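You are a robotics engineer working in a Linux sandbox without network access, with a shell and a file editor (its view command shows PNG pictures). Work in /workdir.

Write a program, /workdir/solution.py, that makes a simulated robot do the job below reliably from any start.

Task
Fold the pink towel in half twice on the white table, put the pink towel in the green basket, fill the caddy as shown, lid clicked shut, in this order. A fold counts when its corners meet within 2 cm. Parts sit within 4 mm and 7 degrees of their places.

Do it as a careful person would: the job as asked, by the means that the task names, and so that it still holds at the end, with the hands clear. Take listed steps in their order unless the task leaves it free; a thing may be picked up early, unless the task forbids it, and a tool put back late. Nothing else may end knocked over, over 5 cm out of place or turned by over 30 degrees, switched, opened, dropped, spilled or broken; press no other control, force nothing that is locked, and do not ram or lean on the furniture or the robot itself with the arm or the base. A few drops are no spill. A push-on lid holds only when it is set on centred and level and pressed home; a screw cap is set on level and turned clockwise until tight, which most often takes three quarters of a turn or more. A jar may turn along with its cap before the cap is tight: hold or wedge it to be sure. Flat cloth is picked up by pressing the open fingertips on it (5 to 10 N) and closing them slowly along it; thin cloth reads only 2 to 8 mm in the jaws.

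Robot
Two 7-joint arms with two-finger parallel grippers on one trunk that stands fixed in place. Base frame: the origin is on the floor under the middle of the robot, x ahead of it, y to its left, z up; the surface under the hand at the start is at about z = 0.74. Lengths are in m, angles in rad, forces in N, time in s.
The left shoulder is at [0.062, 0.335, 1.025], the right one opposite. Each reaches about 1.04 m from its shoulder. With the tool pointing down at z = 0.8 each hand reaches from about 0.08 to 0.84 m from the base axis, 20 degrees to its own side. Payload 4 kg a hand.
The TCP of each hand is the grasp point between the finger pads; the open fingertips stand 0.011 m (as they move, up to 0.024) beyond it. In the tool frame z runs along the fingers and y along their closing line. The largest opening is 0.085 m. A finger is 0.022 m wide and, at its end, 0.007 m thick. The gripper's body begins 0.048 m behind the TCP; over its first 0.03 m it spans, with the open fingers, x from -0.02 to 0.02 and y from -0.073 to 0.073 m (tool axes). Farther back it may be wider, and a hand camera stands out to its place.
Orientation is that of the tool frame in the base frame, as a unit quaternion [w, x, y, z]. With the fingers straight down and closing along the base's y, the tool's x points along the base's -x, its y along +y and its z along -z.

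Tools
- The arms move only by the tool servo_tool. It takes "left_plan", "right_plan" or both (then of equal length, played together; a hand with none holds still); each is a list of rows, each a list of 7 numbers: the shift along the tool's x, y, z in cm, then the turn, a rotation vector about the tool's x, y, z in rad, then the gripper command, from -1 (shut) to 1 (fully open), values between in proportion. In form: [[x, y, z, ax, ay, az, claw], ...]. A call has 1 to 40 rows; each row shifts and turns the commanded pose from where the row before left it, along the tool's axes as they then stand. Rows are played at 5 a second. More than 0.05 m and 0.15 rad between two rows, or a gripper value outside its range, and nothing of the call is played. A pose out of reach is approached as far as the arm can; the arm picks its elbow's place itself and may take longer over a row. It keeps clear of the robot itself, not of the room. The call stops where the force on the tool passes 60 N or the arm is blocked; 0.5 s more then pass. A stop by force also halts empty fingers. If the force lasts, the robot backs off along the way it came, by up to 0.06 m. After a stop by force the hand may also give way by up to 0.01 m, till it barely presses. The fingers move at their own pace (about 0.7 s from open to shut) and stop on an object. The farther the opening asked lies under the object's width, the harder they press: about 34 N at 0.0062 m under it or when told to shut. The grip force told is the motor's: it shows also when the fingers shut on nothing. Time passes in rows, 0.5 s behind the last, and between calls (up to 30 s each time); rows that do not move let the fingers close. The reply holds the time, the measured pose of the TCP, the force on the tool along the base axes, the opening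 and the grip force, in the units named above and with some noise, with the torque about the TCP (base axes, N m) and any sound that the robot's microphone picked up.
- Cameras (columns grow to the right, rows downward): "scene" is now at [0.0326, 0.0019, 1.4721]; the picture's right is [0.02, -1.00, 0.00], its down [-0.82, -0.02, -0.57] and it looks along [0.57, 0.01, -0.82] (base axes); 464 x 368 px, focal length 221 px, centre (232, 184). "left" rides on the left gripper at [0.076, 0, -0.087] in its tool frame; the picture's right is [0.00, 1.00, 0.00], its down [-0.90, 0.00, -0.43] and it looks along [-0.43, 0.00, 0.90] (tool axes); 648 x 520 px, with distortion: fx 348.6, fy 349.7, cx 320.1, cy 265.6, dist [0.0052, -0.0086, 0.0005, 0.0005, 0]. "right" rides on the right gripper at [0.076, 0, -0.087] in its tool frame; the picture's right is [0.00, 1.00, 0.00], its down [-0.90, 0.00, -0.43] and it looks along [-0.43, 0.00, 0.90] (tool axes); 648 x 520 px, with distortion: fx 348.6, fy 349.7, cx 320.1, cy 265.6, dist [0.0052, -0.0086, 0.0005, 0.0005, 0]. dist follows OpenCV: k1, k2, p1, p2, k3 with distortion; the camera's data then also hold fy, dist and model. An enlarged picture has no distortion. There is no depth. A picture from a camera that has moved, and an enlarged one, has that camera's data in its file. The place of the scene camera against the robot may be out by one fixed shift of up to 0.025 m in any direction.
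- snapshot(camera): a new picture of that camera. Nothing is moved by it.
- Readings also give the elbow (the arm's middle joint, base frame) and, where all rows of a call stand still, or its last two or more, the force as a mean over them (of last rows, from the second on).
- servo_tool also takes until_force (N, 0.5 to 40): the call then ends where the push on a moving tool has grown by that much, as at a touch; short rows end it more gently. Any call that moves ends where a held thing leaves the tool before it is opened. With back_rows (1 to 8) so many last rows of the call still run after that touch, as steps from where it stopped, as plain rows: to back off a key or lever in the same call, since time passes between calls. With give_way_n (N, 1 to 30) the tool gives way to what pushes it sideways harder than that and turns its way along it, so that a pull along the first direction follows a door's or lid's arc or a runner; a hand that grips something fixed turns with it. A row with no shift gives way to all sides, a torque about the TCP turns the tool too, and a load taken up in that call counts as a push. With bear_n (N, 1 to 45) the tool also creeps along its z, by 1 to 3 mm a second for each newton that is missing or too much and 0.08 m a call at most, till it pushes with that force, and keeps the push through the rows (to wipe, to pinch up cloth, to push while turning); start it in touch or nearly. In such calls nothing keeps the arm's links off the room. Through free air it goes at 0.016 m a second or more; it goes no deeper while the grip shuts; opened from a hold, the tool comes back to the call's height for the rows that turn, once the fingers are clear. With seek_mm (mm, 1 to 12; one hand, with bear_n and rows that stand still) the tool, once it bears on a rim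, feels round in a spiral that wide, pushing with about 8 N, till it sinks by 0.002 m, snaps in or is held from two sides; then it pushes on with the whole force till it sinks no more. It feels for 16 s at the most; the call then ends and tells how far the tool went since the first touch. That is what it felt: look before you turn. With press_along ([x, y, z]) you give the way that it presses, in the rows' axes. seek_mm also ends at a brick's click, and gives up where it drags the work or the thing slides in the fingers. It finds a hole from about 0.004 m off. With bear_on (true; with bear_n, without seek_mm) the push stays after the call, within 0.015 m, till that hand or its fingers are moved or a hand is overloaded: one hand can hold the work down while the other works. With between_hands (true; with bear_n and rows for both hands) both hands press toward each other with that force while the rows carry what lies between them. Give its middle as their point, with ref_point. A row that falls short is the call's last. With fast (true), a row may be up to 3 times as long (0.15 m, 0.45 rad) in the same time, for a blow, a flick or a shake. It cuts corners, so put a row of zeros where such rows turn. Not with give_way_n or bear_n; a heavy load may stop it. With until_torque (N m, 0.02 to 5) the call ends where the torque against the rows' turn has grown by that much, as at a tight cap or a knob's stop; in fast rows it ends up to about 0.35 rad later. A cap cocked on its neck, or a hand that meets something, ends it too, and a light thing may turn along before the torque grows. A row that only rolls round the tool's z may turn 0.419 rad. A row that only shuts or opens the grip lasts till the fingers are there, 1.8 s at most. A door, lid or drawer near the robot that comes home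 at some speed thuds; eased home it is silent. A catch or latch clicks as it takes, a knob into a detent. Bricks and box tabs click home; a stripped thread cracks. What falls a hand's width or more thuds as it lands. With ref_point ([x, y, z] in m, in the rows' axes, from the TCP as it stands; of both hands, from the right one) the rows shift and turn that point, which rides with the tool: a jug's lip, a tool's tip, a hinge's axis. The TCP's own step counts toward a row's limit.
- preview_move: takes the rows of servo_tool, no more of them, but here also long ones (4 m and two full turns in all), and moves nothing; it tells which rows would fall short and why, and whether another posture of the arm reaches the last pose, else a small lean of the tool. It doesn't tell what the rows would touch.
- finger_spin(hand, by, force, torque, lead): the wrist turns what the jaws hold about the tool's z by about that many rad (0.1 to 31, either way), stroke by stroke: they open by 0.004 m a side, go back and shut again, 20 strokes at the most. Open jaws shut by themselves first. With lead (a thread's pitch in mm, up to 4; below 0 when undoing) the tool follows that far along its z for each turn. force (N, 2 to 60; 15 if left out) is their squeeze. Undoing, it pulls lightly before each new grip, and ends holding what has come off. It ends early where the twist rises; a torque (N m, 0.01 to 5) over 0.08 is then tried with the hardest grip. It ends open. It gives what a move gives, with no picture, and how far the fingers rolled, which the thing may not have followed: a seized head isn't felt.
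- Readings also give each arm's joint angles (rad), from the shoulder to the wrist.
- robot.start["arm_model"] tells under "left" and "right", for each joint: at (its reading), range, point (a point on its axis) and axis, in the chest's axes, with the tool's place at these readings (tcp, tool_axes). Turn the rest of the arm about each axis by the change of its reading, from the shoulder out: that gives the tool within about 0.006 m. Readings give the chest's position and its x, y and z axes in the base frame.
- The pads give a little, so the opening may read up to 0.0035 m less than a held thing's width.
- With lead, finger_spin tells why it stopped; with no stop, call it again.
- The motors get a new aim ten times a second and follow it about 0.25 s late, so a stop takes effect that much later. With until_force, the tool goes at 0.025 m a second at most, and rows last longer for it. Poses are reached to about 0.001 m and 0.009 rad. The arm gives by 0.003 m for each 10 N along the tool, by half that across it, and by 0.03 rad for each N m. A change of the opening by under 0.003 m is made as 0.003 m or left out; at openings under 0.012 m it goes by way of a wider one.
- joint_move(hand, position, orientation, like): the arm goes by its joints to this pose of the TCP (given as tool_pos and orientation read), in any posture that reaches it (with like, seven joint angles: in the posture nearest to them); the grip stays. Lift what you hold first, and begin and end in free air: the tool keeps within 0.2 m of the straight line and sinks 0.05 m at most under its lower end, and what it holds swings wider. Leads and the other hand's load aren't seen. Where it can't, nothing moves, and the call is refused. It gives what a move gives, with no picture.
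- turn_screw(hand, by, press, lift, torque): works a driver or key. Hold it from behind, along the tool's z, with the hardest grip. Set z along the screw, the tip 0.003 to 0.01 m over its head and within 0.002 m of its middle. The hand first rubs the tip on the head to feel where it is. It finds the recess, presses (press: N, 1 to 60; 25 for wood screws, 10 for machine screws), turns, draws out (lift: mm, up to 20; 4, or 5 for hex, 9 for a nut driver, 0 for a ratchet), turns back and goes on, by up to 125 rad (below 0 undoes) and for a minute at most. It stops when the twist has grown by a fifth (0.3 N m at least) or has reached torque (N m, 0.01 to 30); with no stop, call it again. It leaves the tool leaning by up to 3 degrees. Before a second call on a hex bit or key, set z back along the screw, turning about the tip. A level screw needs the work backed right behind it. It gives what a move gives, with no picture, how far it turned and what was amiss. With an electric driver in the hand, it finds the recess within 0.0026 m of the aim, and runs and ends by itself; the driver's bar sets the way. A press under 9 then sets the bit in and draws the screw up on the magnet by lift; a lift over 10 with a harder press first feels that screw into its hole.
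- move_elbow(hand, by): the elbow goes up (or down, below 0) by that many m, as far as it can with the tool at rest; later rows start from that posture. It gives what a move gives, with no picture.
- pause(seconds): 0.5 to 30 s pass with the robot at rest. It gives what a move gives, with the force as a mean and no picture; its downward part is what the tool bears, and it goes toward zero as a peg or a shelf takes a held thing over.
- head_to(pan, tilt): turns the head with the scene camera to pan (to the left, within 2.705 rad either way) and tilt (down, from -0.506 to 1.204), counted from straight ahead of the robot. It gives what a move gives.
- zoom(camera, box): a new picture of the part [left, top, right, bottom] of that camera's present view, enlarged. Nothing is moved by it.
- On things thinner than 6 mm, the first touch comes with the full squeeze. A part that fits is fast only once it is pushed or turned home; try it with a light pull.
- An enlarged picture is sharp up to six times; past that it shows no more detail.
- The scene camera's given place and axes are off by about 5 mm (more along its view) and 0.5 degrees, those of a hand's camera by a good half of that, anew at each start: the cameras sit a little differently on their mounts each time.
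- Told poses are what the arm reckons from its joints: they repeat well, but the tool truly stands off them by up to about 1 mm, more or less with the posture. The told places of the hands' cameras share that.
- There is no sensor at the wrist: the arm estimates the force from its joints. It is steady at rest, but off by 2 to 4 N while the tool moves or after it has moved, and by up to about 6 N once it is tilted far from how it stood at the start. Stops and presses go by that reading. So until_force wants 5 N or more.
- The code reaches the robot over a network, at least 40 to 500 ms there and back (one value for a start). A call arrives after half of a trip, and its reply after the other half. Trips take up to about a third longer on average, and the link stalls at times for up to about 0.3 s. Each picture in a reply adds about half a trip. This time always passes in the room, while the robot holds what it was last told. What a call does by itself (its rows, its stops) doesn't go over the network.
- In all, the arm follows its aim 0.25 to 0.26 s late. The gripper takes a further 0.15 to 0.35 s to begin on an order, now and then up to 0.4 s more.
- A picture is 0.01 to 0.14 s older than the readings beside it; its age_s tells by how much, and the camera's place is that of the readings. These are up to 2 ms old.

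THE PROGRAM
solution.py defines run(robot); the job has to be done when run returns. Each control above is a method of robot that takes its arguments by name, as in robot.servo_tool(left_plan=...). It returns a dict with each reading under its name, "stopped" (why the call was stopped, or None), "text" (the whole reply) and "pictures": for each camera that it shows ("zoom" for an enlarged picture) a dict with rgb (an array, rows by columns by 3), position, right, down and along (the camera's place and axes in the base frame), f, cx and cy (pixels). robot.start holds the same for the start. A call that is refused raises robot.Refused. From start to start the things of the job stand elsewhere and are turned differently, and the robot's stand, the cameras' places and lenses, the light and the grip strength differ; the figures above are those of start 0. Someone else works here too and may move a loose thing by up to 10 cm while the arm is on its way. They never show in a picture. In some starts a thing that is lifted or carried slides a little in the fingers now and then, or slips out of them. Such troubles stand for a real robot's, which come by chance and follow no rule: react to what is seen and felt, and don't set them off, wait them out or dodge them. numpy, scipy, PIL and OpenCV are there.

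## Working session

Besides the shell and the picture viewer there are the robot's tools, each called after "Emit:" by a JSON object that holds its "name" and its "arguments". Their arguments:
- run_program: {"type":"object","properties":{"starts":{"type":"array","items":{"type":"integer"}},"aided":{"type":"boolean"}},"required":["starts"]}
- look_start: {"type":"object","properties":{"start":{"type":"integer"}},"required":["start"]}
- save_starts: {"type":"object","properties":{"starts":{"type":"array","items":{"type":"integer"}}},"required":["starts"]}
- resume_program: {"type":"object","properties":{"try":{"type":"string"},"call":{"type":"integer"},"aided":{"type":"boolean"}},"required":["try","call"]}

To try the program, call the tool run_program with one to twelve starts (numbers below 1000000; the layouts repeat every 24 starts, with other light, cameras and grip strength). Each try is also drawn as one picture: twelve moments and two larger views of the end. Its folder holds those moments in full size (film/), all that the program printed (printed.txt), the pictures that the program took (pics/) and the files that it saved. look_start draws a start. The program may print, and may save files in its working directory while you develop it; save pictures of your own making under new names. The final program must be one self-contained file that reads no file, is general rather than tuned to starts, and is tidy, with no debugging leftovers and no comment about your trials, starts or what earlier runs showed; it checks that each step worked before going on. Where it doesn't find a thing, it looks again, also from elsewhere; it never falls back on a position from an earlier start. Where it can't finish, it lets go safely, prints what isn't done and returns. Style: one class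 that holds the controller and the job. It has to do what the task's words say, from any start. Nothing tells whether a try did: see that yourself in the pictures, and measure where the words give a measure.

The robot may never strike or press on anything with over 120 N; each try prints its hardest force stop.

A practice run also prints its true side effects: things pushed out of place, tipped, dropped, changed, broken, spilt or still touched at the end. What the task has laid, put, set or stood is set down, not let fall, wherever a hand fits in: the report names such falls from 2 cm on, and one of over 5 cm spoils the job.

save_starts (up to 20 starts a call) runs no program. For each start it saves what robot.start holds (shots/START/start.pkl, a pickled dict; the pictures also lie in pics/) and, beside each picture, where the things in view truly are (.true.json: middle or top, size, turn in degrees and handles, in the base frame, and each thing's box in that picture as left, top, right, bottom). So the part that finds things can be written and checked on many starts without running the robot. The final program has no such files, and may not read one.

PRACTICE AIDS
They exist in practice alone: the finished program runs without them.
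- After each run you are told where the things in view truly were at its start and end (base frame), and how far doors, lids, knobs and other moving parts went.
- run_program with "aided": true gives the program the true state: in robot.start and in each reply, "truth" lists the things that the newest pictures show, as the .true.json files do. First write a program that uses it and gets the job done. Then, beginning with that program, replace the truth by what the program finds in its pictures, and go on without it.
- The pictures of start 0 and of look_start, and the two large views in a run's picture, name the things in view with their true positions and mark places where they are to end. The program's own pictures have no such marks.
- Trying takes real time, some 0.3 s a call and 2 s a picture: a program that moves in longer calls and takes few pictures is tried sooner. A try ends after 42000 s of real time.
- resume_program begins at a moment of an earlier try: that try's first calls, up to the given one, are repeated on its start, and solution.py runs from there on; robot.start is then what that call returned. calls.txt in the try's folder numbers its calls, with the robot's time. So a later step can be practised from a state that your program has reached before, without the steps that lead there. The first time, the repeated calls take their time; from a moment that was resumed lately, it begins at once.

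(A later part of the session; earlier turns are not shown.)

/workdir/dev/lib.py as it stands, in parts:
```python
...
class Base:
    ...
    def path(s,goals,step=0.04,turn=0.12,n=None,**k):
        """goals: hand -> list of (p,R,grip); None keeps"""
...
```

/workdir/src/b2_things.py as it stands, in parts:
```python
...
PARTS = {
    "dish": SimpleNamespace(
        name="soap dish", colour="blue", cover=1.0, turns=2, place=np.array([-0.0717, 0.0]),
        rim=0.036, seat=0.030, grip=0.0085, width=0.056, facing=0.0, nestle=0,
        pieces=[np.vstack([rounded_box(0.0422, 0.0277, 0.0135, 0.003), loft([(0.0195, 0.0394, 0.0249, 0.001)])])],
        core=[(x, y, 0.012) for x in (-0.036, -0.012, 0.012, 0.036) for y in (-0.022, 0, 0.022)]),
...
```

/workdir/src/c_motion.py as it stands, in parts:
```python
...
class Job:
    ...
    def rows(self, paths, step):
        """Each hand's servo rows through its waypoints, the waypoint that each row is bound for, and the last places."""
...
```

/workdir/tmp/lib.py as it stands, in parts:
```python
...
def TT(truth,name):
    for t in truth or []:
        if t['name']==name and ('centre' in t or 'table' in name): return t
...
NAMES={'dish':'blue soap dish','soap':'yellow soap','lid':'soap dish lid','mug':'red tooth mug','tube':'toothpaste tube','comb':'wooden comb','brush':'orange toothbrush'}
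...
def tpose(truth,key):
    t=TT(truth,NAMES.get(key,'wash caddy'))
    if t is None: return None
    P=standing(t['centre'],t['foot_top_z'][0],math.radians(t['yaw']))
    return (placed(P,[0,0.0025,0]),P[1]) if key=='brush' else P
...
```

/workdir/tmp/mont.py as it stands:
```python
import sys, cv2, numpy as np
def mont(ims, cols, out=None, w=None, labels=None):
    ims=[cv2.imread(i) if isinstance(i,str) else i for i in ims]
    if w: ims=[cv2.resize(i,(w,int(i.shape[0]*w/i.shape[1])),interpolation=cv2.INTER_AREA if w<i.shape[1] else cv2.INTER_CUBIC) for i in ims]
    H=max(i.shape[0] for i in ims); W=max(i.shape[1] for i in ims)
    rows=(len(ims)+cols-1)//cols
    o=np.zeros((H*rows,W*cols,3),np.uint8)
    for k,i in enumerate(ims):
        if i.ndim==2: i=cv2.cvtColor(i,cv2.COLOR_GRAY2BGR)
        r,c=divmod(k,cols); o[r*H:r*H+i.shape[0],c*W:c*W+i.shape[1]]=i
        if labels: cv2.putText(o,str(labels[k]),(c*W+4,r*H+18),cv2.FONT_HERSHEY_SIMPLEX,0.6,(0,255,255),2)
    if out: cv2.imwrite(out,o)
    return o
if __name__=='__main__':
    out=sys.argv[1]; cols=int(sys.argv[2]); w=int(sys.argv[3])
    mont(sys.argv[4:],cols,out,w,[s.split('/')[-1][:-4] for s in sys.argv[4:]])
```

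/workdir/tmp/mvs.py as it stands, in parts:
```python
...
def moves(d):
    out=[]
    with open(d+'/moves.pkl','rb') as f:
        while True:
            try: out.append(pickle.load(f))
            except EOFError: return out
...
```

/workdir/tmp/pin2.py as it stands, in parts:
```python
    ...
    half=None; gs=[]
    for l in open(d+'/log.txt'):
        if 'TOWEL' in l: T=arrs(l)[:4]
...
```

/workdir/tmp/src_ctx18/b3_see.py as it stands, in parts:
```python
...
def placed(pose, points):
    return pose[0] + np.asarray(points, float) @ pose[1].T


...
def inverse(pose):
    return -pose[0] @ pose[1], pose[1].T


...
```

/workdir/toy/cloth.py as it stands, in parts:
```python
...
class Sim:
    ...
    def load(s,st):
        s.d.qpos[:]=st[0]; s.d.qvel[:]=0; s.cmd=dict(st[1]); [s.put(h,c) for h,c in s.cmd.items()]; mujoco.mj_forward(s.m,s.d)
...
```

```bash
cd /workdir; ls runs/073_start0 runs/073_start0/pics | head -20; grep -H FINAL runs/073_start*/log.txt | grep -E "comb|brush|tube" | sed 's/runs\///; s/\/log.txt//' | cut -c1-150; cat dev/h1.py | head -40; python3 - <<'E'
import pickle
c,t,p,cam=pickle.load(open('runs/073_start22/my/159_corner_view.pkl','rb'))
print([x for x in t if x['name']=='pink towel'])
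E
```

```text
runs/073_start0:
calls.txt
film
film.png
log.txt
moves.pkl
my
pics
printed.txt
solution.py

runs/073_start0/pics:
000_left.json
000_left.png
000_right.json
000_right.png
000_scene.json
000_scene.png
006_scene.json
006_scene.png
073_start0:[526 1195s r6282]  FINAL tube err[0.9 1.6 -0] yaw-0 tilt0.0/0
073_start0:[526 1195s r6282]  FINAL comb err[7.9 -0.2 0] yaw-0 tilt0.0/6
073_start0:[526 1195s r6282]  FINAL brush err[5.4 -0.4 0] yaw-0 tilt0.0/3
073_start13:[582 1464s r7464]  FINAL tube err[-2.1 0.6 -0] yaw-0 tilt0.0/0
073_start17:[442 869s r4464]  FINAL tube err[1.2 -2 0] yaw-0 tilt0.0/0
073_start17:[442 869s r4464]  FINAL comb err[0 0.1 0] yaw-0 tilt0.0/1
073_start17:[442 869s r4464]  FINAL brush err[11.5 3 1] yaw1 tilt0.0/8
073_start18:[546 1182s r5866]  FINAL tube err[1.1 0.4 -0] yaw0 tilt0.0/0
073_start18:[546 1182s r5866]  FINAL comb err[1.5 0.8 0] yaw0 tilt0.0/0
073_start18:[546 1182s r5866]  FINAL brush err[9 -0.9 0] yaw0 tilt0.0/5
073_start19:[537 1229s r7525]  FINAL tube err[1.8 0.6 -0] yaw-1 tilt0.0/0
073_start19:[537 1229s r7525]  FINAL comb err[-0.9 -0 0] yaw0 tilt0.0/1
073_start19:[537 1229s r7525]  FINAL brush err[5.6 1.4 0] yaw-2 tilt0.0/2
073_start2:[534 1162s r6889]  FINAL tube err[1.6 -1.1 -0] yaw0 tilt0.0/0
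073_start2:[534 1162s r6889]  FINAL comb err[1.7 -1.9 0] yaw-1 tilt0.0/1
073_start2:[534 1162s r6889]  FINAL brush err[2.2 -1.2 0] yaw-1 tilt0.0/0
073_start22:[527 1019s r4719]  FINAL tube err[3.2 -0.7 -0] yaw-11 tilt0.0/0
073_start22:[527 1019s r4719]  FINAL comb err[1 -0.6 0] yaw-0 tilt0.0/1
073_start22:[527 1019s r4719]  FINAL brush err[7.5 1.3 0] yaw-0 tilt0.0/3
FILL={1,5,8,13,19,20}
def run(robot):
    s=Dev(robot); s.log('layout',s.layout)
    def fill():
        s.survey(); s.clear_lane(); s.park('left'); s.move_caddy(); s.measure_caddy(); s.find_parts(PARTS, s.tray[0][:2], (0.2, 0.26))
        for key in PARTS: s.fill(key)
        s.look('right',s.caddy[0]+0.05*UP,0.35,0.0)
        for key in PARTS: s.log('FINAL',key,s.err(key,seated(PARTS[key],s.caddy)))
    def towel():
        n=[0]; again=s.hang_anew
        def limited(**k):
            n[0]+=1
            if n[0]>2: raise SystemError('enough')
            return again(**k)
        s.hang_anew=limited
        s.survey(); slid=s.clear_lane(); s.put_in_basket(s.fold_towel())
        if slid>0.03: s.slide_basket(-slid)
        s.find_basket(s.basket[0])
    guarded(s,fill if s.layout in FILL else towel)
[{'name': 'pink towel', 'centre': [0.516, 0.305, 0.756], 'corners': [[0.442, 0.381, 0.753], [0.455, 0.22, 0.759], [0.594, 0.24, 0.762], [0.564, 0.391, 0.747]], 'top_z': 0.774, 'own_corners': [[0.578, 0.227, 0.747], [0.579, 0.231, 0.766], [0.594, 0.24, 0.762], [0.59, 0.235, 0.756]], 'lies_open': 0.27}]
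```

```bash
cd /workdir; sed -n '/fill brush/,$p' runs/073_start22/log.txt | cut -c1-200; ls runs/073_start22/my | tail -24 | grep png
```

```text
[493 960s r4550]  fill brush
[493 960s r4550]   pick brush
[493 960s r4550]     best_grip brush <angle=1.571 space=0.01 neighbour=>
[497 975s r4586]     seen brush err[0.7 1.5 0] yaw-4 tilt0.0/0
[497 975s r4586]     best_grip brush <angle=1.571 space=0.01 neighbour=>
[501 984s r4606]     seen brush err[0.5 0.7 0] yaw-4 tilt0.0/0
[501 984s r4606]     best_grip brush <angle=1.571 space=0.01 neighbour=>
[504 988s r4616]     still_there brush True err[0.5 0.7 0] yaw-4 tilt0.0/0
[504 988s r4616]    close_in brush 0 -> 1.571 [0.6824 -0.4395 0.8901]
[506 992s r4626]   insert brush
[509 996s r4641]    in_hand brush held [0.0002 -0 0.1693] same gap 0.0109 err[0.5 -0.4 3.4] yaw-0 tilt3.4/3 | caddy err[1.5 1.5 0] yaw1 tilt0.0/0 | foot 0.1807
[512 999s r4652]    in_hand brush held [0.0002 -0 0.1693] same gap 0.0109 err[0.8 0 4.2] yaw0 tilt0.7/1 | caddy err[2.1 0.7 0] yaw1 tilt0.0/0 | foot 0.08621
[515 1002s r4662]    in_hand brush held [0.0002 -0 0.1693] same gap 0.0109 err[0 -0.7 3.6] yaw-0 tilt0.6/1 | caddy err[2.7 0.8 0] yaw1 tilt0.0/0 | foot 0.0526
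[519 1010s r4691]    > servo_tool stopped in row 8 (right hand): the force on the tool changed by as much as was asked; the commanded pose now l
[520 1010s r4693]    in_hand brush held [0.0002 -0.0008 0.1727]  gap 0.0109 err[1 0.3 0.4] yaw-0 tilt0.6/0 | caddy err[2.6 0.5 0] yaw1 tilt0.0/0 | foot 0.006381
[523 1014s r4706]    still_there brush True err[7.5 1.3 0] yaw-0 tilt0.0/3
[523 1014s r4706]   check_seat brush err[7.5 1.3 0] yaw-0 tilt0.0/3
[523 1014s r4706]  hands_free
[527 1019s r4719]  FINAL dish err[2.1 0.2 -0.2] yaw-0 tilt0.0/0
[527 1019s r4719]  FINAL soap err[1.1 -0.8 0.5] yaw-0 tilt0.0/0
[527 1019s r4719]  FINAL lid err[2.1 0.2 0.5] yaw-0 tilt0.0/0
[527 1019s r4719]  FINAL mug err[3.6 0.3 -0] yaw-45 tilt0.0/0
[527 1019s r4719]  FINAL tube err[3.2 -0.7 -0] yaw-11 tilt0.0/0
[527 1019s r4719]  FINAL comb err[1 -0.6 0] yaw-0 tilt0.0/1
[527 1019s r4719]  FINAL brush err[7.5 1.3 0] yaw-0 tilt0.0/3
485_in_hand.png
490_in_hand.png
493_still_there.png
497_locate.png
501_close_in.png
504_still_there.png
509_in_hand.png
512_in_hand.png
515_in_hand.png
520_in_hand.png
523_still_there.png
527_run.png
```

```bash
cd /workdir; python3 tmp/mont.py tmp/m.png 3 500 runs/073_start22/my/{497_locate,504_still_there,515_in_hand,520_in_hand,523_still_there,527_run}.png; grep -E "comb|measure_caddy" runs/073_start0/log.txt | tail -14 | cut -c1-190; grep -h -E "measure_caddy" runs/073_start*/log.txt | cut -c1-150; python3 - <<'E'
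exec(open('tmp/lib.py').read())
for r in sorted(glob.glob('runs/073_start*')):
    fs=sorted(glob.glob(r+'/my/*.pkl'))
    out=[]
    for f in fs[-14:]:
        c,t,poses,cam=pickle.load(open(f,'rb')); cad=tpose(t,'caddy')
        if cad is None: continue
        s=''
        for key in ('comb','brush'):
            q=TT(t,NAMES[key])
            if q is None: continue
            l=placed(inverse(cad),q['centre'])
            if abs(l[0])>0.2 or abs(l[1])>0.1: continue
            if l[0]<0: l=l*[-1,-1,1]
            s+=' %s %s t%d'%(key[0],((l[:2]-PARTS[key].place+[0,0.0025*(key=='brush')])*1000).round(1),q['tilt'])
        if s: out.append(os.path.basename(f)[:9]+s)
    print(r,*out,sep='\n   ')
E
```

```text
[466 1096s r5922]     seen comb err[1 -0 -0] yaw-0 tilt0.4/0
[466 1096s r5922]     best_grip comb <angle=3.142 space=0.01 neighbour=>
[470 1106s r5950]     seen comb err[-0.8 0.4 -0] yaw-0 tilt0.4/0
[470 1106s r5950]     best_grip comb <angle=3.142 space=0.00906 neighbour=brush>
[473 1110s r5963]     still_there comb True err[-0.8 0.4 -0] yaw-0 tilt0.4/0
[473 1110s r5963]    close_in comb 0 -> 3.142 [0.5567 -0.3879 0.8607]
[475 1114s r5978]   insert comb
[478 1120s r6006]    in_hand comb held [0 -0.0011 0.1391]  gap 0.006 err[-0.3 0.1 0.7] yaw-0 tilt0.8/1 | caddy err[-1.5 1 0] yaw-0 tilt0.0/0 | foot 0.2088
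[481 1125s r6020]    in_hand comb held [-0 -0.001 0.1391]  gap 0.006 err[-0.8 0.7 0.6] yaw0 tilt0.8/1 | caddy err[-1.3 1.2 0] yaw-0 tilt0.0/0 | foot 0.08565
[484 1128s r6032]    in_hand comb held [-0.0002 -0.0012 0.1411]  gap 0.006 err[-1.2 0.6 -1.1] yaw-0 tilt0.4/0 | caddy err[-1.6 1.1 0] yaw-0 tilt0.0/0 | foot 0.04993
[489 1137s r6067]    in_hand comb held [-0.0004 -0.0012 0.1409]  gap 0.006 err[-1 0.4 -0.9] yaw-0 tilt0.7/1 | caddy err[-1.1 1.2 0] yaw0 tilt0.0/0 | foot 0.005067
[492 1140s r6084]    still_there comb True err[0.9 0.2 0] yaw0 tilt0.0/2
[492 1140s r6084]   check_seat comb err[0.9 0.2 0] yaw0 tilt0.0/2
[526 1195s r6282]  FINAL comb err[7.9 -0.2 0] yaw-0 tilt0.0/6
[294 816s r5003]  measure_caddy err[-0.4 1 0] yaw-0 tilt0.0/0 [2.414 1.176 -0.0422 5.474 2.449 0.2852]
[363 1059s r6537]  measure_caddy err[-0.7 0 0] yaw-0 tilt0.0/0 [-2.764 0.9768 -0.0017 -1.155 0.5849 0.2097]
[216 540s r3392]  measure_caddy err[0 -0.5 0] yaw0 tilt0.0/0 [-1.482 2.413 -1.702 2.735 -1.218 -0.2526]
[304 776s r4589]  measure_caddy err[-0.1 1.8 0] yaw0 tilt0.0/0 [-0.2736 0.4513 1.953 -1.529 -1.191 0.2335]
[298 850s r6521]  measure_caddy err[-0.3 1.1 0] yaw0 tilt0.0/0 [2.5 -0.6051 0.1915 -0.0981 -2.252 -0.5356]
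[307 825s r5782]  measure_caddy err[-0.1 -1.1 0] yaw-0 tilt0.0/0 [4.067 -0.1119 3.804 5.194 -1.167 -0.142]
[179 466s r2960]  measure_caddy err[0.4 0.5 0] yaw1 tilt0.0/0 [1.499 -0.2413 3.598 -1.532 -0.5329 -0.0476]
[279 842s r5804]  measure_caddy err[0.4 -1.4 0] yaw-0 tilt0.0/0 [4.597 3.938 -2.056 -0.7767 3.793 0.5471]
runs/073_start0
   478_in_ha c [-0. -1.] t1
   481_in_ha c [-1.  0.] t1
   484_in_ha c [-0.  1.] t0
   489_in_ha c [-1.  2.] t1
   492_still c [-1. -2.] t2
   496_locat c [-1. -2.] t2
   500_close c [-1. -2.] t2
   503_still c [-1. -2.] t2
   508_in_ha c [-1. -2.] t2 b [-0.3 -2.5] t1
   511_in_ha c [-1. -2.] t2 b [0.7 0.5] t1
   514_in_ha c [-1. -2.] t2 b [0.7 0.5] t1
   519_in_ha c [-1. -7.] t6 b [ 0.7 -2.5] t1
   522_still c [-1. -7.] t6 b [-1.3 -4.5] t3
   526_run.p c [-1. -7.] t6 b [-1.3 -4.5] t3
runs/073_start13
runs/073_start17
   394_in_ha c [-1.4  1.8] t1
   397_in_ha c [-1.4  1.8] t1
   400_in_ha c [0.6 1.8] t1
   405_in_ha c [1. 1.] t1
   408_still c [1. 1.] t1
   412_locat c [1. 1.] t1
   416_close c [1. 1.] t1
   419_still c [1. 1.] t1
   424_in_ha c [1. 1.] t1 b [ 0.7 -3.5] t0
   427_in_ha c [1. 1.] t1 b [ 0.7 -1.5] t1
   430_in_ha c [1. 1.] t1 b [-0.3  0.5] t1
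   435_in_ha c [1. 1.] t0 b [-0.3 -1.5] t1
   438_still c [1. 1.] t1 b [  3.7 -10.5] t8
   442_run.p c [1. 1.] t1 b [  3.7 -10.5] t8
runs/073_start18
   498_in_ha c [-0.  1.] t1
   501_in_ha c [-1. -1.] t0
   504_in_ha c [-1. -0.] t1
   509_in_ha c [-1.  2.] t0
   512_still c [-1.  1.] t0
   516_locat c [-1.  1.] t0
   520_close c [-1.  1.] t0
   523_still c [-1.  1.] t0
   528_in_ha c [-1.  1.] t0 b [-1.3  0.5] t1
   531_in_ha c [-1.  1.] t0 b [-0.3 -1.5] t1
   534_in_ha c [-1.  1.] t0 b [-1.3  0.5] t1
   539_in_ha c [-1.  1.] t0 b [-1.3 -1.5] t1
   542_still c [-1.  1.] t0 b [-2.3 -6.5] t5
   546_run.p c [-1.  1.] t0 b [-2.3 -6.5] t5
runs/073_start19
   488_in_ha c [-0.  3.] t1
   491_still c [-1.  3.] t1
   495_locat c [-1.  3.] t1
   499_close c [-1.  3.] t1
   502_still c [-1.  3.] t1
   507_in_ha c [-1.  3.] t1 b [0.7 0.5] t1
   510_in_ha c [-1.  3.] t1 b [-1.3  1.5] t1
   513_in_ha c [-1.  3.] t1 b [-1.3  2.5] t1
   517_in_ha c [-1.  3.] t1 b [-0.3  1.5] t1
   521_in_ha c [-1.  3.] t1 b [0.7 2.5] t1
   525_in_ha c [-1.  3.] t1 b [-0.3  4.5] t1
   530_in_ha c [-1.  3.] t1 b [-0.3 -2.5] t1
   533_still c [-1.  3.] t1 b [ 0.7 -3.5] t2
   537_run.p c [-1.  3.] t1 b [ 0.7 -3.5] t2
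runs/073_start2
   486_in_ha c [-0. -0.] t1
   489_in_ha c [-1. -1.] t1
   492_in_ha c [-1. -0.] t1
   497_in_ha c [-2.  2.] t1
   500_still c [-2.  2.] t1
   504_locat c [-2.  2.] t1
   508_close c [-2.  2.] t1
   511_still c [-2.  2.] t1
   516_in_ha c [-2.  2.] t1 b [-1.3  0.5] t0
   519_in_ha c [-2.  2.] t1 b [-1.3 -0.5] t1
   522_in_ha c [-2.  2.] t1 b [-0.3 -0.5] t0
   527_in_ha c [-1. -0.] t1 b [-0.3 -1.5] t1
   530_still c [-1. -0.] t1 b [-0.3 -0.5] t0
   534_run.p c [-1. -0.] t1 b [-0.3 -0.5] t0
runs/073_start22
   477_in_ha c [-11.3   0.6] t1
   481_in_ha c [-4.4  1.7] t1
   485_in_ha c [-13.4   1.6] t1
   490_in_ha c [-0.4  2.8] t1
   493_still c [-1.4  2.8] t1
   497_locat c [-1.4  2.8] t1
   501_close c [-1.4  2.8] t1
   504_still c [-1.4  2.8] t1
   509_in_ha c [-1.4  2.8] t1 b [2.  3.3] t3
   512_in_ha c [-1.4  2.8] t1 b [-0.9  0.3] t1
   515_in_ha c [-1.4  2.8] t1 b [-1.   2.3] t1
   520_in_ha c [-1.4  2.8] t1 b [-0.9  0.3] t0
   523_still c [-1.4  2.8] t1 b [ 1.1 -3.7] t3
   527_run.p c [-1.4  2.8] t1 b [ 1.1 -3.7] t3
runs/073_start5
```

View /workdir/tmp/m.png

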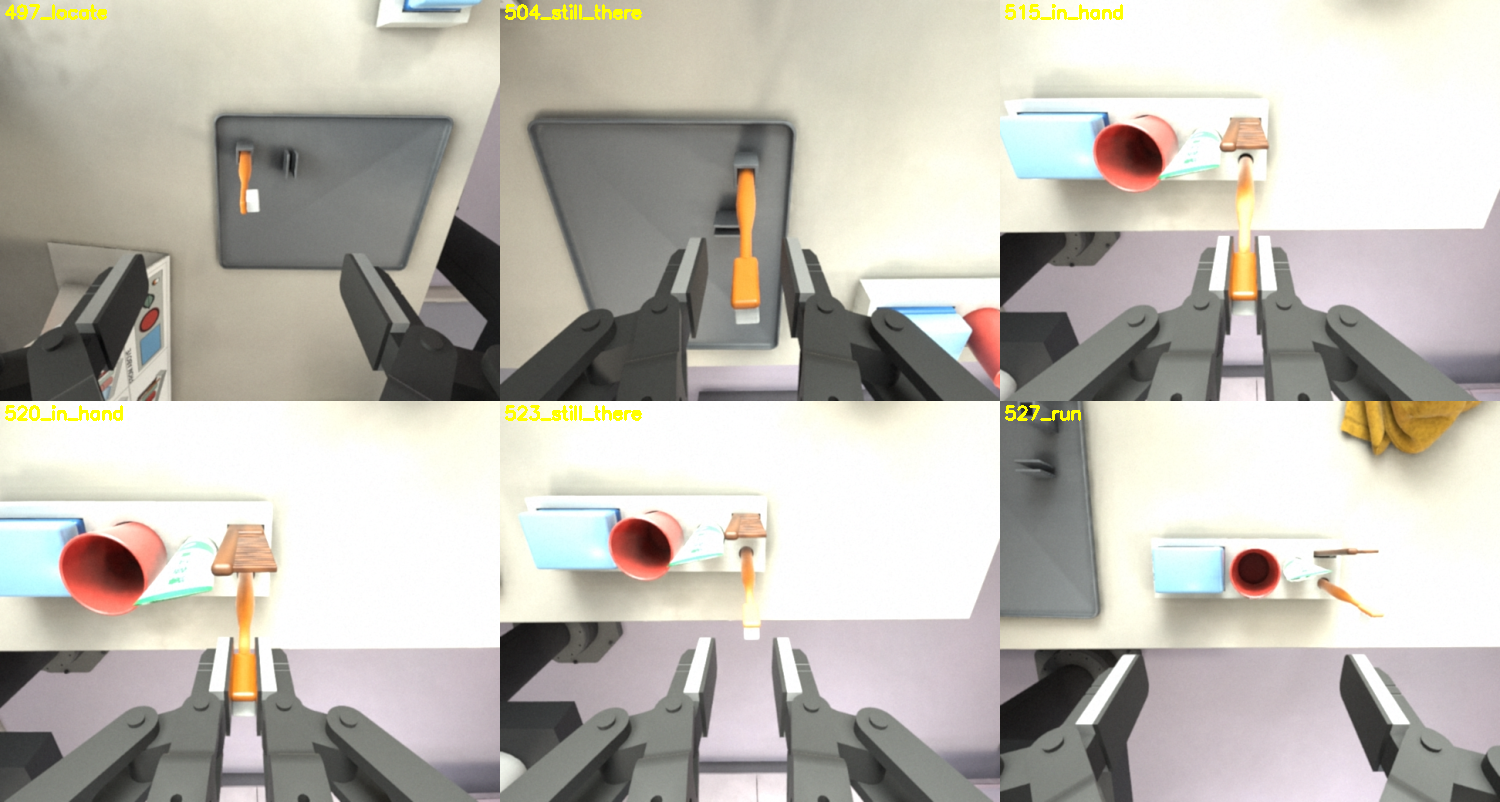

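```bash
cd /workdir; for s in 17 18 2 0 19; do echo == $s; sed -n '/insert brush/,/check_seat/p' runs/073_start$s/log.txt | grep in_hand | tail -2 | cut -c1-170; done; python3 - <<'E'
exec(open('tmp/lib.py').read())
for r,a,b in (('17',430,438),('18',534,542),('2',522,530),('22',515,523),('0',514,522)):
    f=open('runs/073_start%s/moves.pkl'%r,'rb'); print('==',r)
    while True:
        try: m=pickle.load(f)
        except EOFError: break
        if a<=m[0]<=b: print(m[0],len(m[2].get('right_plan',[])),np.array(m[4]['right_tool_pos']),np.array(m[4]['right_orientation']),np.array(m[4]['right_force']),m[4]['right_opening'],(m[4]['stopped'] or '')[:20])
E
```

```text
== 17
[430 854s r4407]    in_hand brush held [-0.0012 0.0003 0.1705]  gap 0.0109 err[-0.7 -0.2 -0.9] yaw1 tilt0.8/1 | caddy err[1.4 -0.5 0] yaw-0 tilt0.0/0 | foot 0.0521
[435 862s r4440]    in_hand brush held [-0.0012 0.0006 0.1707]  gap 0.0109 err[-0.4 -0.9 -0.8] yaw1 tilt0.7/1 | caddy err[1.6 -0.8 0] yaw-0 tilt0.0/0 | foot 0.005212
== 18
[534 1165s r5801]    in_hand brush held [-0.0014 -0.0003 0.1695]  gap 0.0108 err[-0.1 0.7 -1.4] yaw0 tilt0.6/1 | caddy err[1.3 2 0] yaw0 tilt0.0/0 | foot 0.05266
[539 1174s r5836]    in_hand brush held [-0.0014 -0.0003 0.1699]  gap 0.0108 err[0 0.5 -1.3] yaw0 tilt0.6/1 | caddy err[1.6 1.6 0] yaw0 tilt0.0/0 | foot 0.004734
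== 2
[522 1146s r6831]    in_hand brush held [-0.0011 0.0007 0.1718]  gap 0.0108 err[-0.6 -1.1 -1.1] yaw0 tilt0.3/0 | caddy err[1.2 -0.9 0] yaw0 tilt0.0/0 | foot 0.05091
[527 1154s r6866]    in_hand brush held [-0.0014 0.0008 0.1724]  gap 0.0108 err[-0.4 -1.2 -1.8] yaw-1 tilt0.9/1 | caddy err[1.6 -0.9 0] yaw0 tilt0.0/0 | foot 0.004252
== 0
[514 1176s r6197]    in_hand brush held [-0.001 -0.0008 0.1699]  gap 0.0108 err[-1.6 0.6 -0.2] yaw1 tilt0.6/1 | caddy err[0.8 0.9 0] yaw-0 tilt0.0/0 | foot 0.05185
[519 1185s r6248]    in_hand brush held [-0.0009 -0.0005 0.1708]  gap 0.0108 err[-0.3 0.5 -0.8] yaw0 tilt0.5/1 | caddy err[1 0.8 0] yaw-0 tilt0.0/0 | foot 0.005249
== 19
[525 1211s r7473]    in_hand brush held [-0.0005 -0.0007 0.1696]  gap 0.0108 err[-1.5 0.5 -0.3] yaw-2 tilt0.4/1 | caddy err[1.9 0.9 0] yaw0 tilt0.0/0 | foot 0.05168
[530 1220s r7499]    in_hand brush held [-0.0005 -0.0004 0.1692]  gap 0.0108 err[-0.4 0.1 -0.1] yaw-2 tilt0.6/1 | caddy err[1.3 0.8 0] yaw0 tilt0.0/0 | foot 0.005945
== 17
431 2 [ 0.3919 -0.4793  0.9567] [0.001 1.    0.    0.008] [-0.2 -2.1  1.2] 0.0109 
432 15 [ 0.391  -0.4796  0.9281] [ 0.     1.    -0.002  0.008] [ 0.2 -1.8 -0.1] 0.0109 
433 1 [ 0.3893 -0.4794  0.928 ] [ 0.001  1.    -0.006  0.015] [ 1.4 -0.8 -0.2] 0.0109 
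434 10 [ 0.3899 -0.4793  0.9159] [ 0.     1.    -0.004  0.01 ] [ 0.8 -0.8  0.5] 0.0109 stopped in row 9 (ri
436 2 [ 0.3899 -0.4793  0.9159] [ 0.     1.    -0.004  0.01 ] [ 0.7 -0.8  0. ] 0.0277 
437 4 [ 0.3888 -0.4792  0.9857] [ 0.     1.    -0.004  0.01 ] [-0.2 -0.4 -1.4] 0.0277 
== 18
535 2 [ 0.4687 -0.4253  0.9562] [ 0.003  1.    -0.001  0.011] [-3.8 -1.3  0.1] 0.0108 
536 15 [ 0.467  -0.4253  0.9271] [-0.001  1.     0.003  0.008] [-3.7 -0.3 -1.6] 0.0108 
537 1 [ 0.466  -0.4259  0.9263] [0.001 1.    0.008 0.014] [-3.8 -0.5 -1.3] 0.0108 
538 10 [ 0.4657 -0.4251  0.9146] [0.003 1.    0.003 0.009] [-2.8 -1.4 -1. ] 0.0108 stopped in row 9 (ri
540 2 [ 0.4658 -0.4251  0.9146] [0.003 1.    0.003 0.009] [-2.7 -1.1 -0.9] 0.0272 
541 4 [ 0.4649 -0.4258  0.985 ] [0.003 1.    0.003 0.01 ] [-3.4 -2.1 -2.8] 0.0272 
== 2
523 2 [ 0.3933 -0.7098  0.9586] [-0.002  1.     0.001  0.009] [-2.   0.8  0.5] 0.0108 
524 15 [ 0.3919 -0.7102  0.9301] [0.003 1.    0.    0.011] [-0.2  0.6  1.2] 0.0108 
525 1 [ 0.3908 -0.7111  0.9281] [0.    1.    0.    0.005] [-0.6  0.1 -0.5] 0.0108 
526 10 [ 0.3904 -0.7106  0.9166] [-0.001  1.     0.004  0.01 ] [-1.6 -0.1  0.7] 0.0108 stopped in row 10 (r
528 2 [ 0.3906 -0.7106  0.9166] [-0.001  1.     0.004  0.01 ] [-1.7  0.3  0.8] 0.0268 
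529 4 [ 0.3913 -0.7107  0.987 ] [-0.001  1.     0.004  0.01 ] [-2.6 -0.4  0.5] 0.0264 
== 22
516 2 [ 0.4762 -0.7998  0.955 ] [ 0.001  1.    -0.003  0.004] [ 1.3 -0.3  2.3] 0.0109 
517 14 [ 0.4767 -0.7993  0.9269] [ 0.001  1.    -0.002  0.003] [ 1.4 -0.7  3.1] 0.0109 
518 1 [ 0.4744 -0.7995  0.9267] [-0.004  1.    -0.002  0.007] [ 1.6 -2.1  1.2] 0.0109 
519 10 [ 0.4752 -0.7992  0.9191] [ 0.001  1.    -0.002  0.003] [-0.1 -2.4  2.8] 0.0109 stopped in row 8 (ri
521 2 [ 0.4742 -0.7995  0.9191] [ 0.001  1.    -0.002  0.003] [ 0.3 -2.6  1.7] 0.0269 
522 4 [ 0.4745 -0.7992  0.9886] [ 0.001  1.    -0.002  0.003] [ 1.2 -1.   2.1] 0.0269 
== 0
515 2 [ 0.4164 -0.7624  0.9554] [-0.001  1.     0.002  0.007] [-0.3 -0.4 -0.6] 0.0108 
516 14 [ 0.4161 -0.7625  0.9276] [ 0.     1.    -0.003  0.006] [-0.8 -0.4 -1.7] 0.0108 
517 1 [ 0.4146 -0.7625  0.9274] [-0.001  1.     0.002  0.011] [ 0.3 -0.1 -1.3] 0.0108 
518 10 [ 0.414  -0.7641  0.916 ] [-0.001  1.     0.001  0.005] [-0.6 -0.6  0. ] 0.0108 stopped in row 9 (ri
520 2 [ 0.4142 -0.764   0.916 ] [-0.001  1.     0.001  0.005] [-0.5 -0.5 -0.5] 0.0276 
521 4 [ 0.4141 -0.7634  0.9856] [ 0.     1.    -0.003  0.006] [ 0.4 -1.5 -1.2] 0.0276 
```

```bash
cd /workdir; sed -n '/fill tube/,/fill brush/p' runs/073_start22/log.txt | cut -c1-175 | grep -v best_grip; python3 - <<'E'
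exec(open('tmp/lib.py').read())
for f in sorted(glob.glob('runs/073_start22/my/*.pkl'))[-26:]:
    c,t,poses,cam=pickle.load(open(f,'rb')); q=TT(t,NAMES['tube'])
    if q: print(os.path.basename(f),q['centre'],q['yaw'],q['tilt'],end=' | ')
E
```

```text
[395 812s r4042]  fill tube
[395 812s r4042]   pick tube
[400 822s r4067]     seen tube err[1.3 0.7 -0] yaw-0 tilt0.0/0
[404 828s r4084]     seen tube err[1.3 0.5 0] yaw1 tilt0.0/0
[407 832s r4095]     still_there tube True err[1.3 0.5 0] yaw1 tilt0.0/0
[407 832s r4095]    close_in tube 0 -> 0 [0.5444 -0.4517 0.8365]
[409 835s r4105]   insert tube
[412 841s r4125]    in_hand tube held [-0.0059 -0.0002 0.1238]  gap 0.0109 err[0.2 4.9 -7.8] yaw-0 tilt0.4/1 | caddy err[-0.2 -0.3 0] yaw0 tilt0.0/0 | foot 0.1702
[415 843s r4136]    in_hand tube held [-0.0063 -0.0008 0.1326]  gap 0.0092 err[1 5 -11.8] yaw0 tilt0.3/0 | caddy err[0.1 0.6 0] yaw0 tilt0.0/0 | foot 0.07617
[418 846s r4145]    in_hand tube held [-0.0073 -0.0007 0.1355]  gap 0.0092 err[0.8 5.3 -14.7] yaw0 tilt0.3/0 | caddy err[0.1 0.2 0] yaw1 tilt0.0/0 | foot 0.04828
[420 851s r4165]    > servo_tool stopped in row 17 (right hand): the force on the tool changed by as much as was asked; the commanded pose now 
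[421 851s r4167]    in_hand tube held [-0.0072 -0.0011 0.1341]  gap 0.0092 err[0.8 4.7 -13.7] yaw-0 tilt0.0/1 | caddy err[0.4 0.2 0] yaw0 tilt0.0/0 | foot 0.02228
[423 854s r4178]    in_hand tube held [-0.0076 -0.0009 0.1354]  gap 0.0092 err[1.2 4.7 -14.9] yaw0 tilt0.1/1 | caddy err[0 0.2 0] yaw1 tilt0.0/0 | foot 0.05113
[425 859s r4197]    > servo_tool stopped in row 17 (right hand): the force on the tool changed by as much as was asked; the commanded pose now 
[426 859s r4199]    in_hand tube held [-0.0076 -0.001 0.1341]  gap 0.0092 err[1.2 5.1 -13.6] yaw0 tilt0.1/1 | caddy err[0.4 0.2 0] yaw0 tilt0.0/0 | foot 0.02242
[428 861s r4210]    in_hand tube held [-0.0079 -0.0007 0.136]  gap 0.0092 err[0.3 5 -15.1] yaw-0 tilt0.2/1 | caddy err[-0 0.6 0] yaw0 tilt0.0/0 | foot 0.04993
[430 867s r4226]    > servo_tool stopped in row 15 (right hand): the force on the tool changed by as much as was asked; the commanded pose now 
[431 867s r4229]    in_hand tube held [-0.008 -0.0006 0.136]  gap 0.0092 err[0.5 4.7 -15.6] yaw1 tilt0.2/1 | caddy err[0.2 0.6 0] yaw1 tilt0.0/0 | foot 0.02041
[434 870s r4239]    still_there tube True err[0.7 0.4 -0] yaw-11 tilt0.0/0
[434 870s r4239]   check_seat tube err[0.7 0.4 -0] yaw-11 tilt0.0/0
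[434 870s r4239]  fill comb
[434 870s r4239]   pick comb
[439 879s r4257]     seen comb err[3.1 0.4 -0] yaw1 tilt0.6/2
[443 888s r4276]     seen comb err[0.9 0.4 -0] yaw1 tilt0.5/2
[446 892s r4288]     still_there comb True err[0.9 0.4 -0] yaw1 tilt0.5/2
[446 892s r4288]    close_in comb 0 -> 3.142 [0.6255 -0.4223 0.8611]
[448 896s r4299]   insert comb
[451 901s r4317]    in_hand comb held [-0.0071 0.0002 0.1402]  gap 0.006 err[-0.3 -5.1 3.2] yaw-0 tilt8.3/8 | caddy err[0.5 2 0] yaw0 tilt0.0/0 | foot 0.209
[454 905s r4329]    in_hand comb held [-0.0071 -0 0.14]  gap 0.006 err[0.3 -5.9 3.7] yaw0 tilt0.5/0 | caddy err[0.3 1.3 0] yaw1 tilt0.0/0 | foot 0.08668
[457 908s r4340]    in_hand comb held [-0.0071 -0 0.14] same gap 0.006 err[0.3 -6.4 2.3] yaw0 tilt1.0/1 | caddy err[0.2 1.7 0] yaw1 tilt0.0/0 | foot 0.05233
[459 912s r4354]    > servo_tool stopped in row 9 (right hand): the force on the tool changed by as much as was asked; the commanded pose now l
[461 913s r4362]    in_hand comb held [-0.0072 0.0002 0.1396]  gap 0.006 err[0 -6.4 3.4] yaw0 tilt0.5/1 | caddy err[0.1 1.5 0] yaw1 tilt0.0/0 | foot 0.05239
[463 916s r4375]    > servo_tool stopped in row 7 (right hand): the force on the tool changed by as much as was asked; the commanded pose now l
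[465 918s r4383]    in_hand comb held [-0.0072 0.0003 0.1395]  gap 0.006 err[0.3 -6.4 3.2] yaw0 tilt0.3/1 | caddy err[0.4 1.7 0] yaw1 tilt0.0/0 | foot 0.05216
[467 922s r4397]    > servo_tool stopped in row 8 (right hand): the force on the tool changed by as much as was asked; the commanded pose now l
[469 923s r4404]    in_hand comb held [-0.0073 0.0004 0.1391]  gap 0.006 err[0.5 -6.6 3.8] yaw-0 tilt0.6/1 | caddy err[0.4 1.7 0] yaw1 tilt0.0/0 | foot 0.05184
[471 927s r4417]    > servo_tool stopped in row 8 (right hand): the force on the tool changed by as much as was asked; the commanded pose now l
[473 928s r4425]    in_hand comb held [-0.0072 0.0005 0.1473]  gap 0.006 err[0.3 -5.9 -4.5] yaw-0 tilt0.4/0 | caddy err[0.1 1.3 0] yaw1 tilt0.0/0 | foot 0.04445
[475 933s r4442]    > servo_tool stopped in row 11 (right hand): the force on the tool changed by as much as was asked; the commanded pose now 
[477 934s r4451]    in_hand comb held [-0.0073 0.0001 0.1473]  gap 0.006 err[0.4 -5.8 -4.7] yaw0 tilt0.8/1 | caddy err[0.2 1.7 0] yaw1 tilt0.0/0 | foot 0.05234
[479 939s r4467]    > servo_tool stopped in row 11 (right hand): the force on the tool changed by as much as was asked; the commanded pose now 
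[481 941s r4475]    in_hand comb held [-0.0073 0.0003 0.1473]  gap 0.006 err[0.3 -6.3 -4.6] yaw0 tilt0.7/1 | caddy err[0.5 1.5 0] yaw1 tilt0.0/0 | foot 0.05244
[483 946s r4488]    > servo_tool stopped in row 12 (right hand): the force on the tool changed by as much as was asked; the commanded pose now 
[485 947s r4496]    in_hand comb held [-0.0071 0.0008 0.1481]  gap 0.006 err[0.3 -5.5 -6] yaw-0 tilt0.7/1 | caddy err[0.2 1.2 0] yaw1 tilt0.0/0 | foot 0.05096
[490 957s r4534]    in_hand comb held [-0.0071 0.0001 0.1484]  gap 0.006 err[0.5 -5.8 -5.8] yaw-0 tilt0.7/1 | caddy err[0.5 1.2 0] yaw1 tilt0.0/0 | foot 0.0001657
[493 960s r4550]    still_there comb True err[-1.3 0 0] yaw-0 tilt0.0/1
[493 960s r4550]   check_seat comb err[-1.3 0 0] yaw-0 tilt0.0/1
[493 960s r4550]  fill brush
431_in_hand.pkl [0.493, -0.767, 0.838] 89.0 1 | 434_still_there.pkl [0.493, -0.76, 0.808] 101.0 0 | 439_locate.pkl [0.493, -0.76, 0.808] 101.0 0 | 443_close_in.pkl [0.493, -0.76, 0.808] 101.0 0 | 446_still_there.pkl [0.493, -0.76, 0.808] 101.0 0 | 451_in_hand.pkl [0.493, -0.76, 0.808] 101.0 0 | 454_in_hand.pkl [0.493, -0.76, 0.808] 101.0 0 | 457_in_hand.pkl [0.493, -0.76, 0.808] 101.0 0 | 461_in_hand.pkl [0.493, -0.76, 0.808] 101.0 0 | 465_in_hand.pkl [0.493, -0.76, 0.808] 101.0 0 | 469_in_hand.pkl [0.493, -0.76, 0.808] 101.0 0 | 473_in_hand.pkl [0.493, -0.76, 0.808] 101.0 0 | 477_in_hand.pkl [0.493, -0.76, 0.808] 101.0 0 | 481_in_hand.pkl [0.493, -0.76, 0.808] 101.0 0 | 485_in_hand.pkl [0.493, -0.76, 0.808] 101.0 0 | 490_in_hand.pkl [0.493, -0.76, 0.808] 101.0 0 | 493_still_there.pkl [0.493, -0.76, 0.808] 101.0 0 | 497_locate.pkl [0.493, -0.76, 0.808] 101.0 0 | 501_close_in.pkl [0.493, -0.76, 0.808] 101.0 0 | 504_still_there.pkl [0.493, -0.76, 0.808] 101.0 0 | 509_in_hand.pkl [0.493, -0.76, 0.808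] 101.0 0 | 512_in_hand.pkl [0.493, -0.76, 0.808] 101.0 0 | 515_in_hand.pkl [0.493, -0.76, 0.808] 101.0 0 | 520_in_hand.pkl [0.493, -0.76, 0.808] 101.0 0 | 523_still_there.pkl [0.493, -0.76, 0.808] 101.0 0 | 527_run.pkl [0.493, -0.76, 0.808] 101.0 0 | 
```

```bash
cd /workdir; sed -n '/fill tube/,$p' runs/073_start5/log.txt | cut -c1-175 | grep -v best_grip | head -50; echo =======; sed -n '/fill comb/,$p' runs/073_start13/log.txt | cut -c1-175 | grep -v best_grip | head -40
```

```text
[436 1130s r6661]  fill tube
[436 1130s r6661]   pick tube
[441 1138s r6680]     seen tube err[0.3 -0.7 0] yaw0 tilt0.0/0
[445 1147s r6705]     seen tube err[-0 -1.1 -0] yaw2 tilt0.0/0
[448 1152s r6719]     still_there tube True err[-0 -1.1 -0] yaw2 tilt0.0/0
[448 1152s r6719]    close_in tube 0 -> 3.142 [0.4208 -0.3103 0.8369]
[450 1157s r6730]    > servo_tool stopped in row 4 (right hand): the held thing left the tool; the commanded pose is now the measured one
[457 1170s r6762]     seen tube err[44.5 21.6 48] yaw19 tilt0.0/91
[461 1178s r6779]     seen tube err[42.9 21.2 48] yaw30 tilt0.0/91
[464 1183s r6792]     still_there tube True err[42.9 21.2 48] yaw30 tilt0.0/91
[464 1183s r6792]    close_in tube 0 -> 3.142 [0.3546 -0.3342 0.8376]
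[472 1198s r6823]     seen tube err[52 30.3 48] yaw-2 tilt0.0/91
[476 1208s r6844]     seen tube err[43.5 20.9 48] yaw7 tilt0.0/91
[479 1213s r6854]     still_there tube True err[43.5 20.9 48] yaw7 tilt0.0/91
[479 1213s r6854]    close_in tube 0.004 -> 3.142 [0.3521 -0.337 0.8361]
[487 1228s r6886]     seen tube err[44.9 21.5 48] yaw76 tilt0.0/91
[491 1234s r6900]     seen tube err[71.3 32.3 48] yaw-47 tilt0.0/91
[491 1234s r6900]    close_in tube -0.004 -> None [0.3568 -0.3345 0.907]
[496 1244s r6922]     seen tube err[26.2 -28 44] yaw12 tilt0.0/91
[500 1249s r6935]     seen tube err[48 2.6 48] yaw-31 tilt0.0/91
[500 1249s r6935]    close_in tube 0 -> None [0.3385 -0.3833 0.9035]
[505 1259s r6953]     seen tube err[-10.2 0.2 48] yaw88 tilt0.0/91
[510 1266s r6967]     seen tube err[19.3 4.2 48] yaw82 tilt0.0/91
[510 1266s r6967]    close_in tube 0 -> None [0.3017 -0.3559 0.9069]
[510 1266s r6967]   !! pick RuntimeError('the toothpaste could not be gripped')
[510 1266s r6967]  !! fill RuntimeError('the toothpaste could not be gripped')
[510 1266s r6967]  hands_free
[514 1273s r6982]  FINAL dish err[-0.8 0.1 -0.2] yaw-0 tilt0.0/0
[514 1273s r6982]  FINAL soap err[-0.8 0.1 0.5] yaw-0 tilt0.0/0
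[514 1273s r6982]  FINAL lid err[-0.8 0.1 0.5] yaw-0 tilt0.0/0
[514 1273s r6982]  FINAL mug err[0.1 0.2 -0] yaw-12 tilt0.0/0
=======
[529 1358s r7263]  fill comb
[529 1358s r7263]   pick comb
[534 1367s r7279]     seen comb n/a
[536 1369s r7284]     seen comb err[61.8 76.3 56] yaw-0 tilt0.0/97
[540 1378s r7301]     seen comb n/a
[540 1378s r7301]    close_in comb 0 -> None [0.6991 -0.3151 0.9317]
[545 1389s r7320]     seen comb n/a
[547 1391s r7324]     seen comb err[51.8 77.8 56] yaw-0 tilt0.4/97
[551 1400s r7342]     seen comb n/a
[551 1400s r7342]    close_in comb 0 -> None [0.6898 -0.3144 0.9319]
[556 1411s r7362]     seen comb err[60.2 71.1 56] yaw-0 tilt0.7/97
[560 1420s r7379]     seen comb n/a
[560 1420s r7379]    close_in comb 0.004 -> None [0.698 -0.3216 0.931]
[565 1430s r7398]     seen comb n/a
[567 1433s r7404]     seen comb err[64.4 76.9 56] yaw-0 tilt0.0/97
[571 1442s r7422]     seen comb n/a
[571 1442s r7422]    close_in comb -0.004 -> None [0.702 -0.3155 0.9322]
[576 1453s r7441]     seen comb n/a
[578 1455s r7445]     seen comb n/a
[580 1460s r7454]     seen comb n/a
[580 1460s r7454]    !! close_in RuntimeError('the comb does not stand where it can be seen')
[580 1460s r7454]   !! pick RuntimeError('the comb does not stand where it can be seen')
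[580 1460s r7454]  !! fill RuntimeError('the comb does not stand where it can be seen')
[580 1460s r7454]  hands_free
[582 1464s r7464]  FINAL dish err[0.7 0.5 -0.2] yaw-0 tilt0.0/0
[582 1464s r7464]  FINAL soap err[0.7 -0.5 0.5] yaw-0 tilt0.0/0
[582 1464s r7464]  FINAL lid err[0.7 0.5 0.5] yaw-0 tilt0.0/0
[582 1464s r7464]  FINAL mug err[-0.8 0.6 -0] yaw42 tilt0.0/0
[582 1464s r7464]  FINAL tube err[-2.1 0.6 -0] yaw-0 tilt0.0/0
```

```bash
cd /workdir; python3 - <<'E'
exec(open('tmp/lib.py').read())
last=None
for f in sorted(glob.glob('runs/073_start13/my/*.pkl')):
    c,t,poses,cam=pickle.load(open(f,'rb')); q=TT(t,NAMES['comb'])
    if q:
        v=(q['centre'],q['tilt'])
        if last is None or math.dist(v[0],last[1][0])>0.002: print('prev',last and last[0],'now',os.path.basename(f),v)
        last=(os.path.basename(f),v)
# true slides in the hand
import collections
for r in sorted(glob.glob('runs/0[3-7]*_start*')):
    cur=None; rows=[]
    for f in sorted(glob.glob(r+'/my/*_in_hand.pkl')):
        try: c,t,poses,cam=pickle.load(open(f,'rb'))
        except Exception: continue
        tool=poses['right']
        best=None
        for key in PARTS:
            q=TT(t,NAMES[key])
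            if q is None: continue
            l=placed(inverse(tool),q['centre'])
            if np.hypot(*l[:2])<0.022 and -0.02<l[2]<0.1 and (best is None or l[2]<best[1][2]): best=(key,l)
        if best: rows.append(best)
    d=collections.defaultdict(list)
    for k,l in rows: d[k].append(l*1000)
    s=''
    for k,v in d.items():
        v=np.array(v)
        if np.abs(v[:,0]).max()>(2.5 if k!='brush' else 4.5) or np.ptp(v,axis=0).max()>2.5: s+=' %s x%.0f..%.0f z%.0f..%.0f;'%(k,v[:,0].min(),v[:,0].max(),v[:,2].min(),v[:,2].max())
    if rows: print(r[5:],s,end=' | ')
E
```

```text
prev None now 004_turn_head.pkl ([0.643, -0.301, 0.819], 2)
prev 079_still_there.pkl now 092_trail.pkl ([0.638, -0.392, 0.763], 97)
033_start20  soap x11..12 z25..26; lid x-13..-12 z18..18; | 033_start4  dish x-14..-13 z18..18; lid x-14..-13 z23..24; comb x-3..-1 z65..67; | 073_start0  | 073_start13  | 073_start17  | 073_start18  soap x-12..-11 z24..25; | 073_start19  soap x-12..-11 z29..30; lid x-1..0 z22..29; | 073_start2  | 073_start22  soap x-12..-11 z31..32; tube x-2..-1 z54..59; | 073_start5  | 
```

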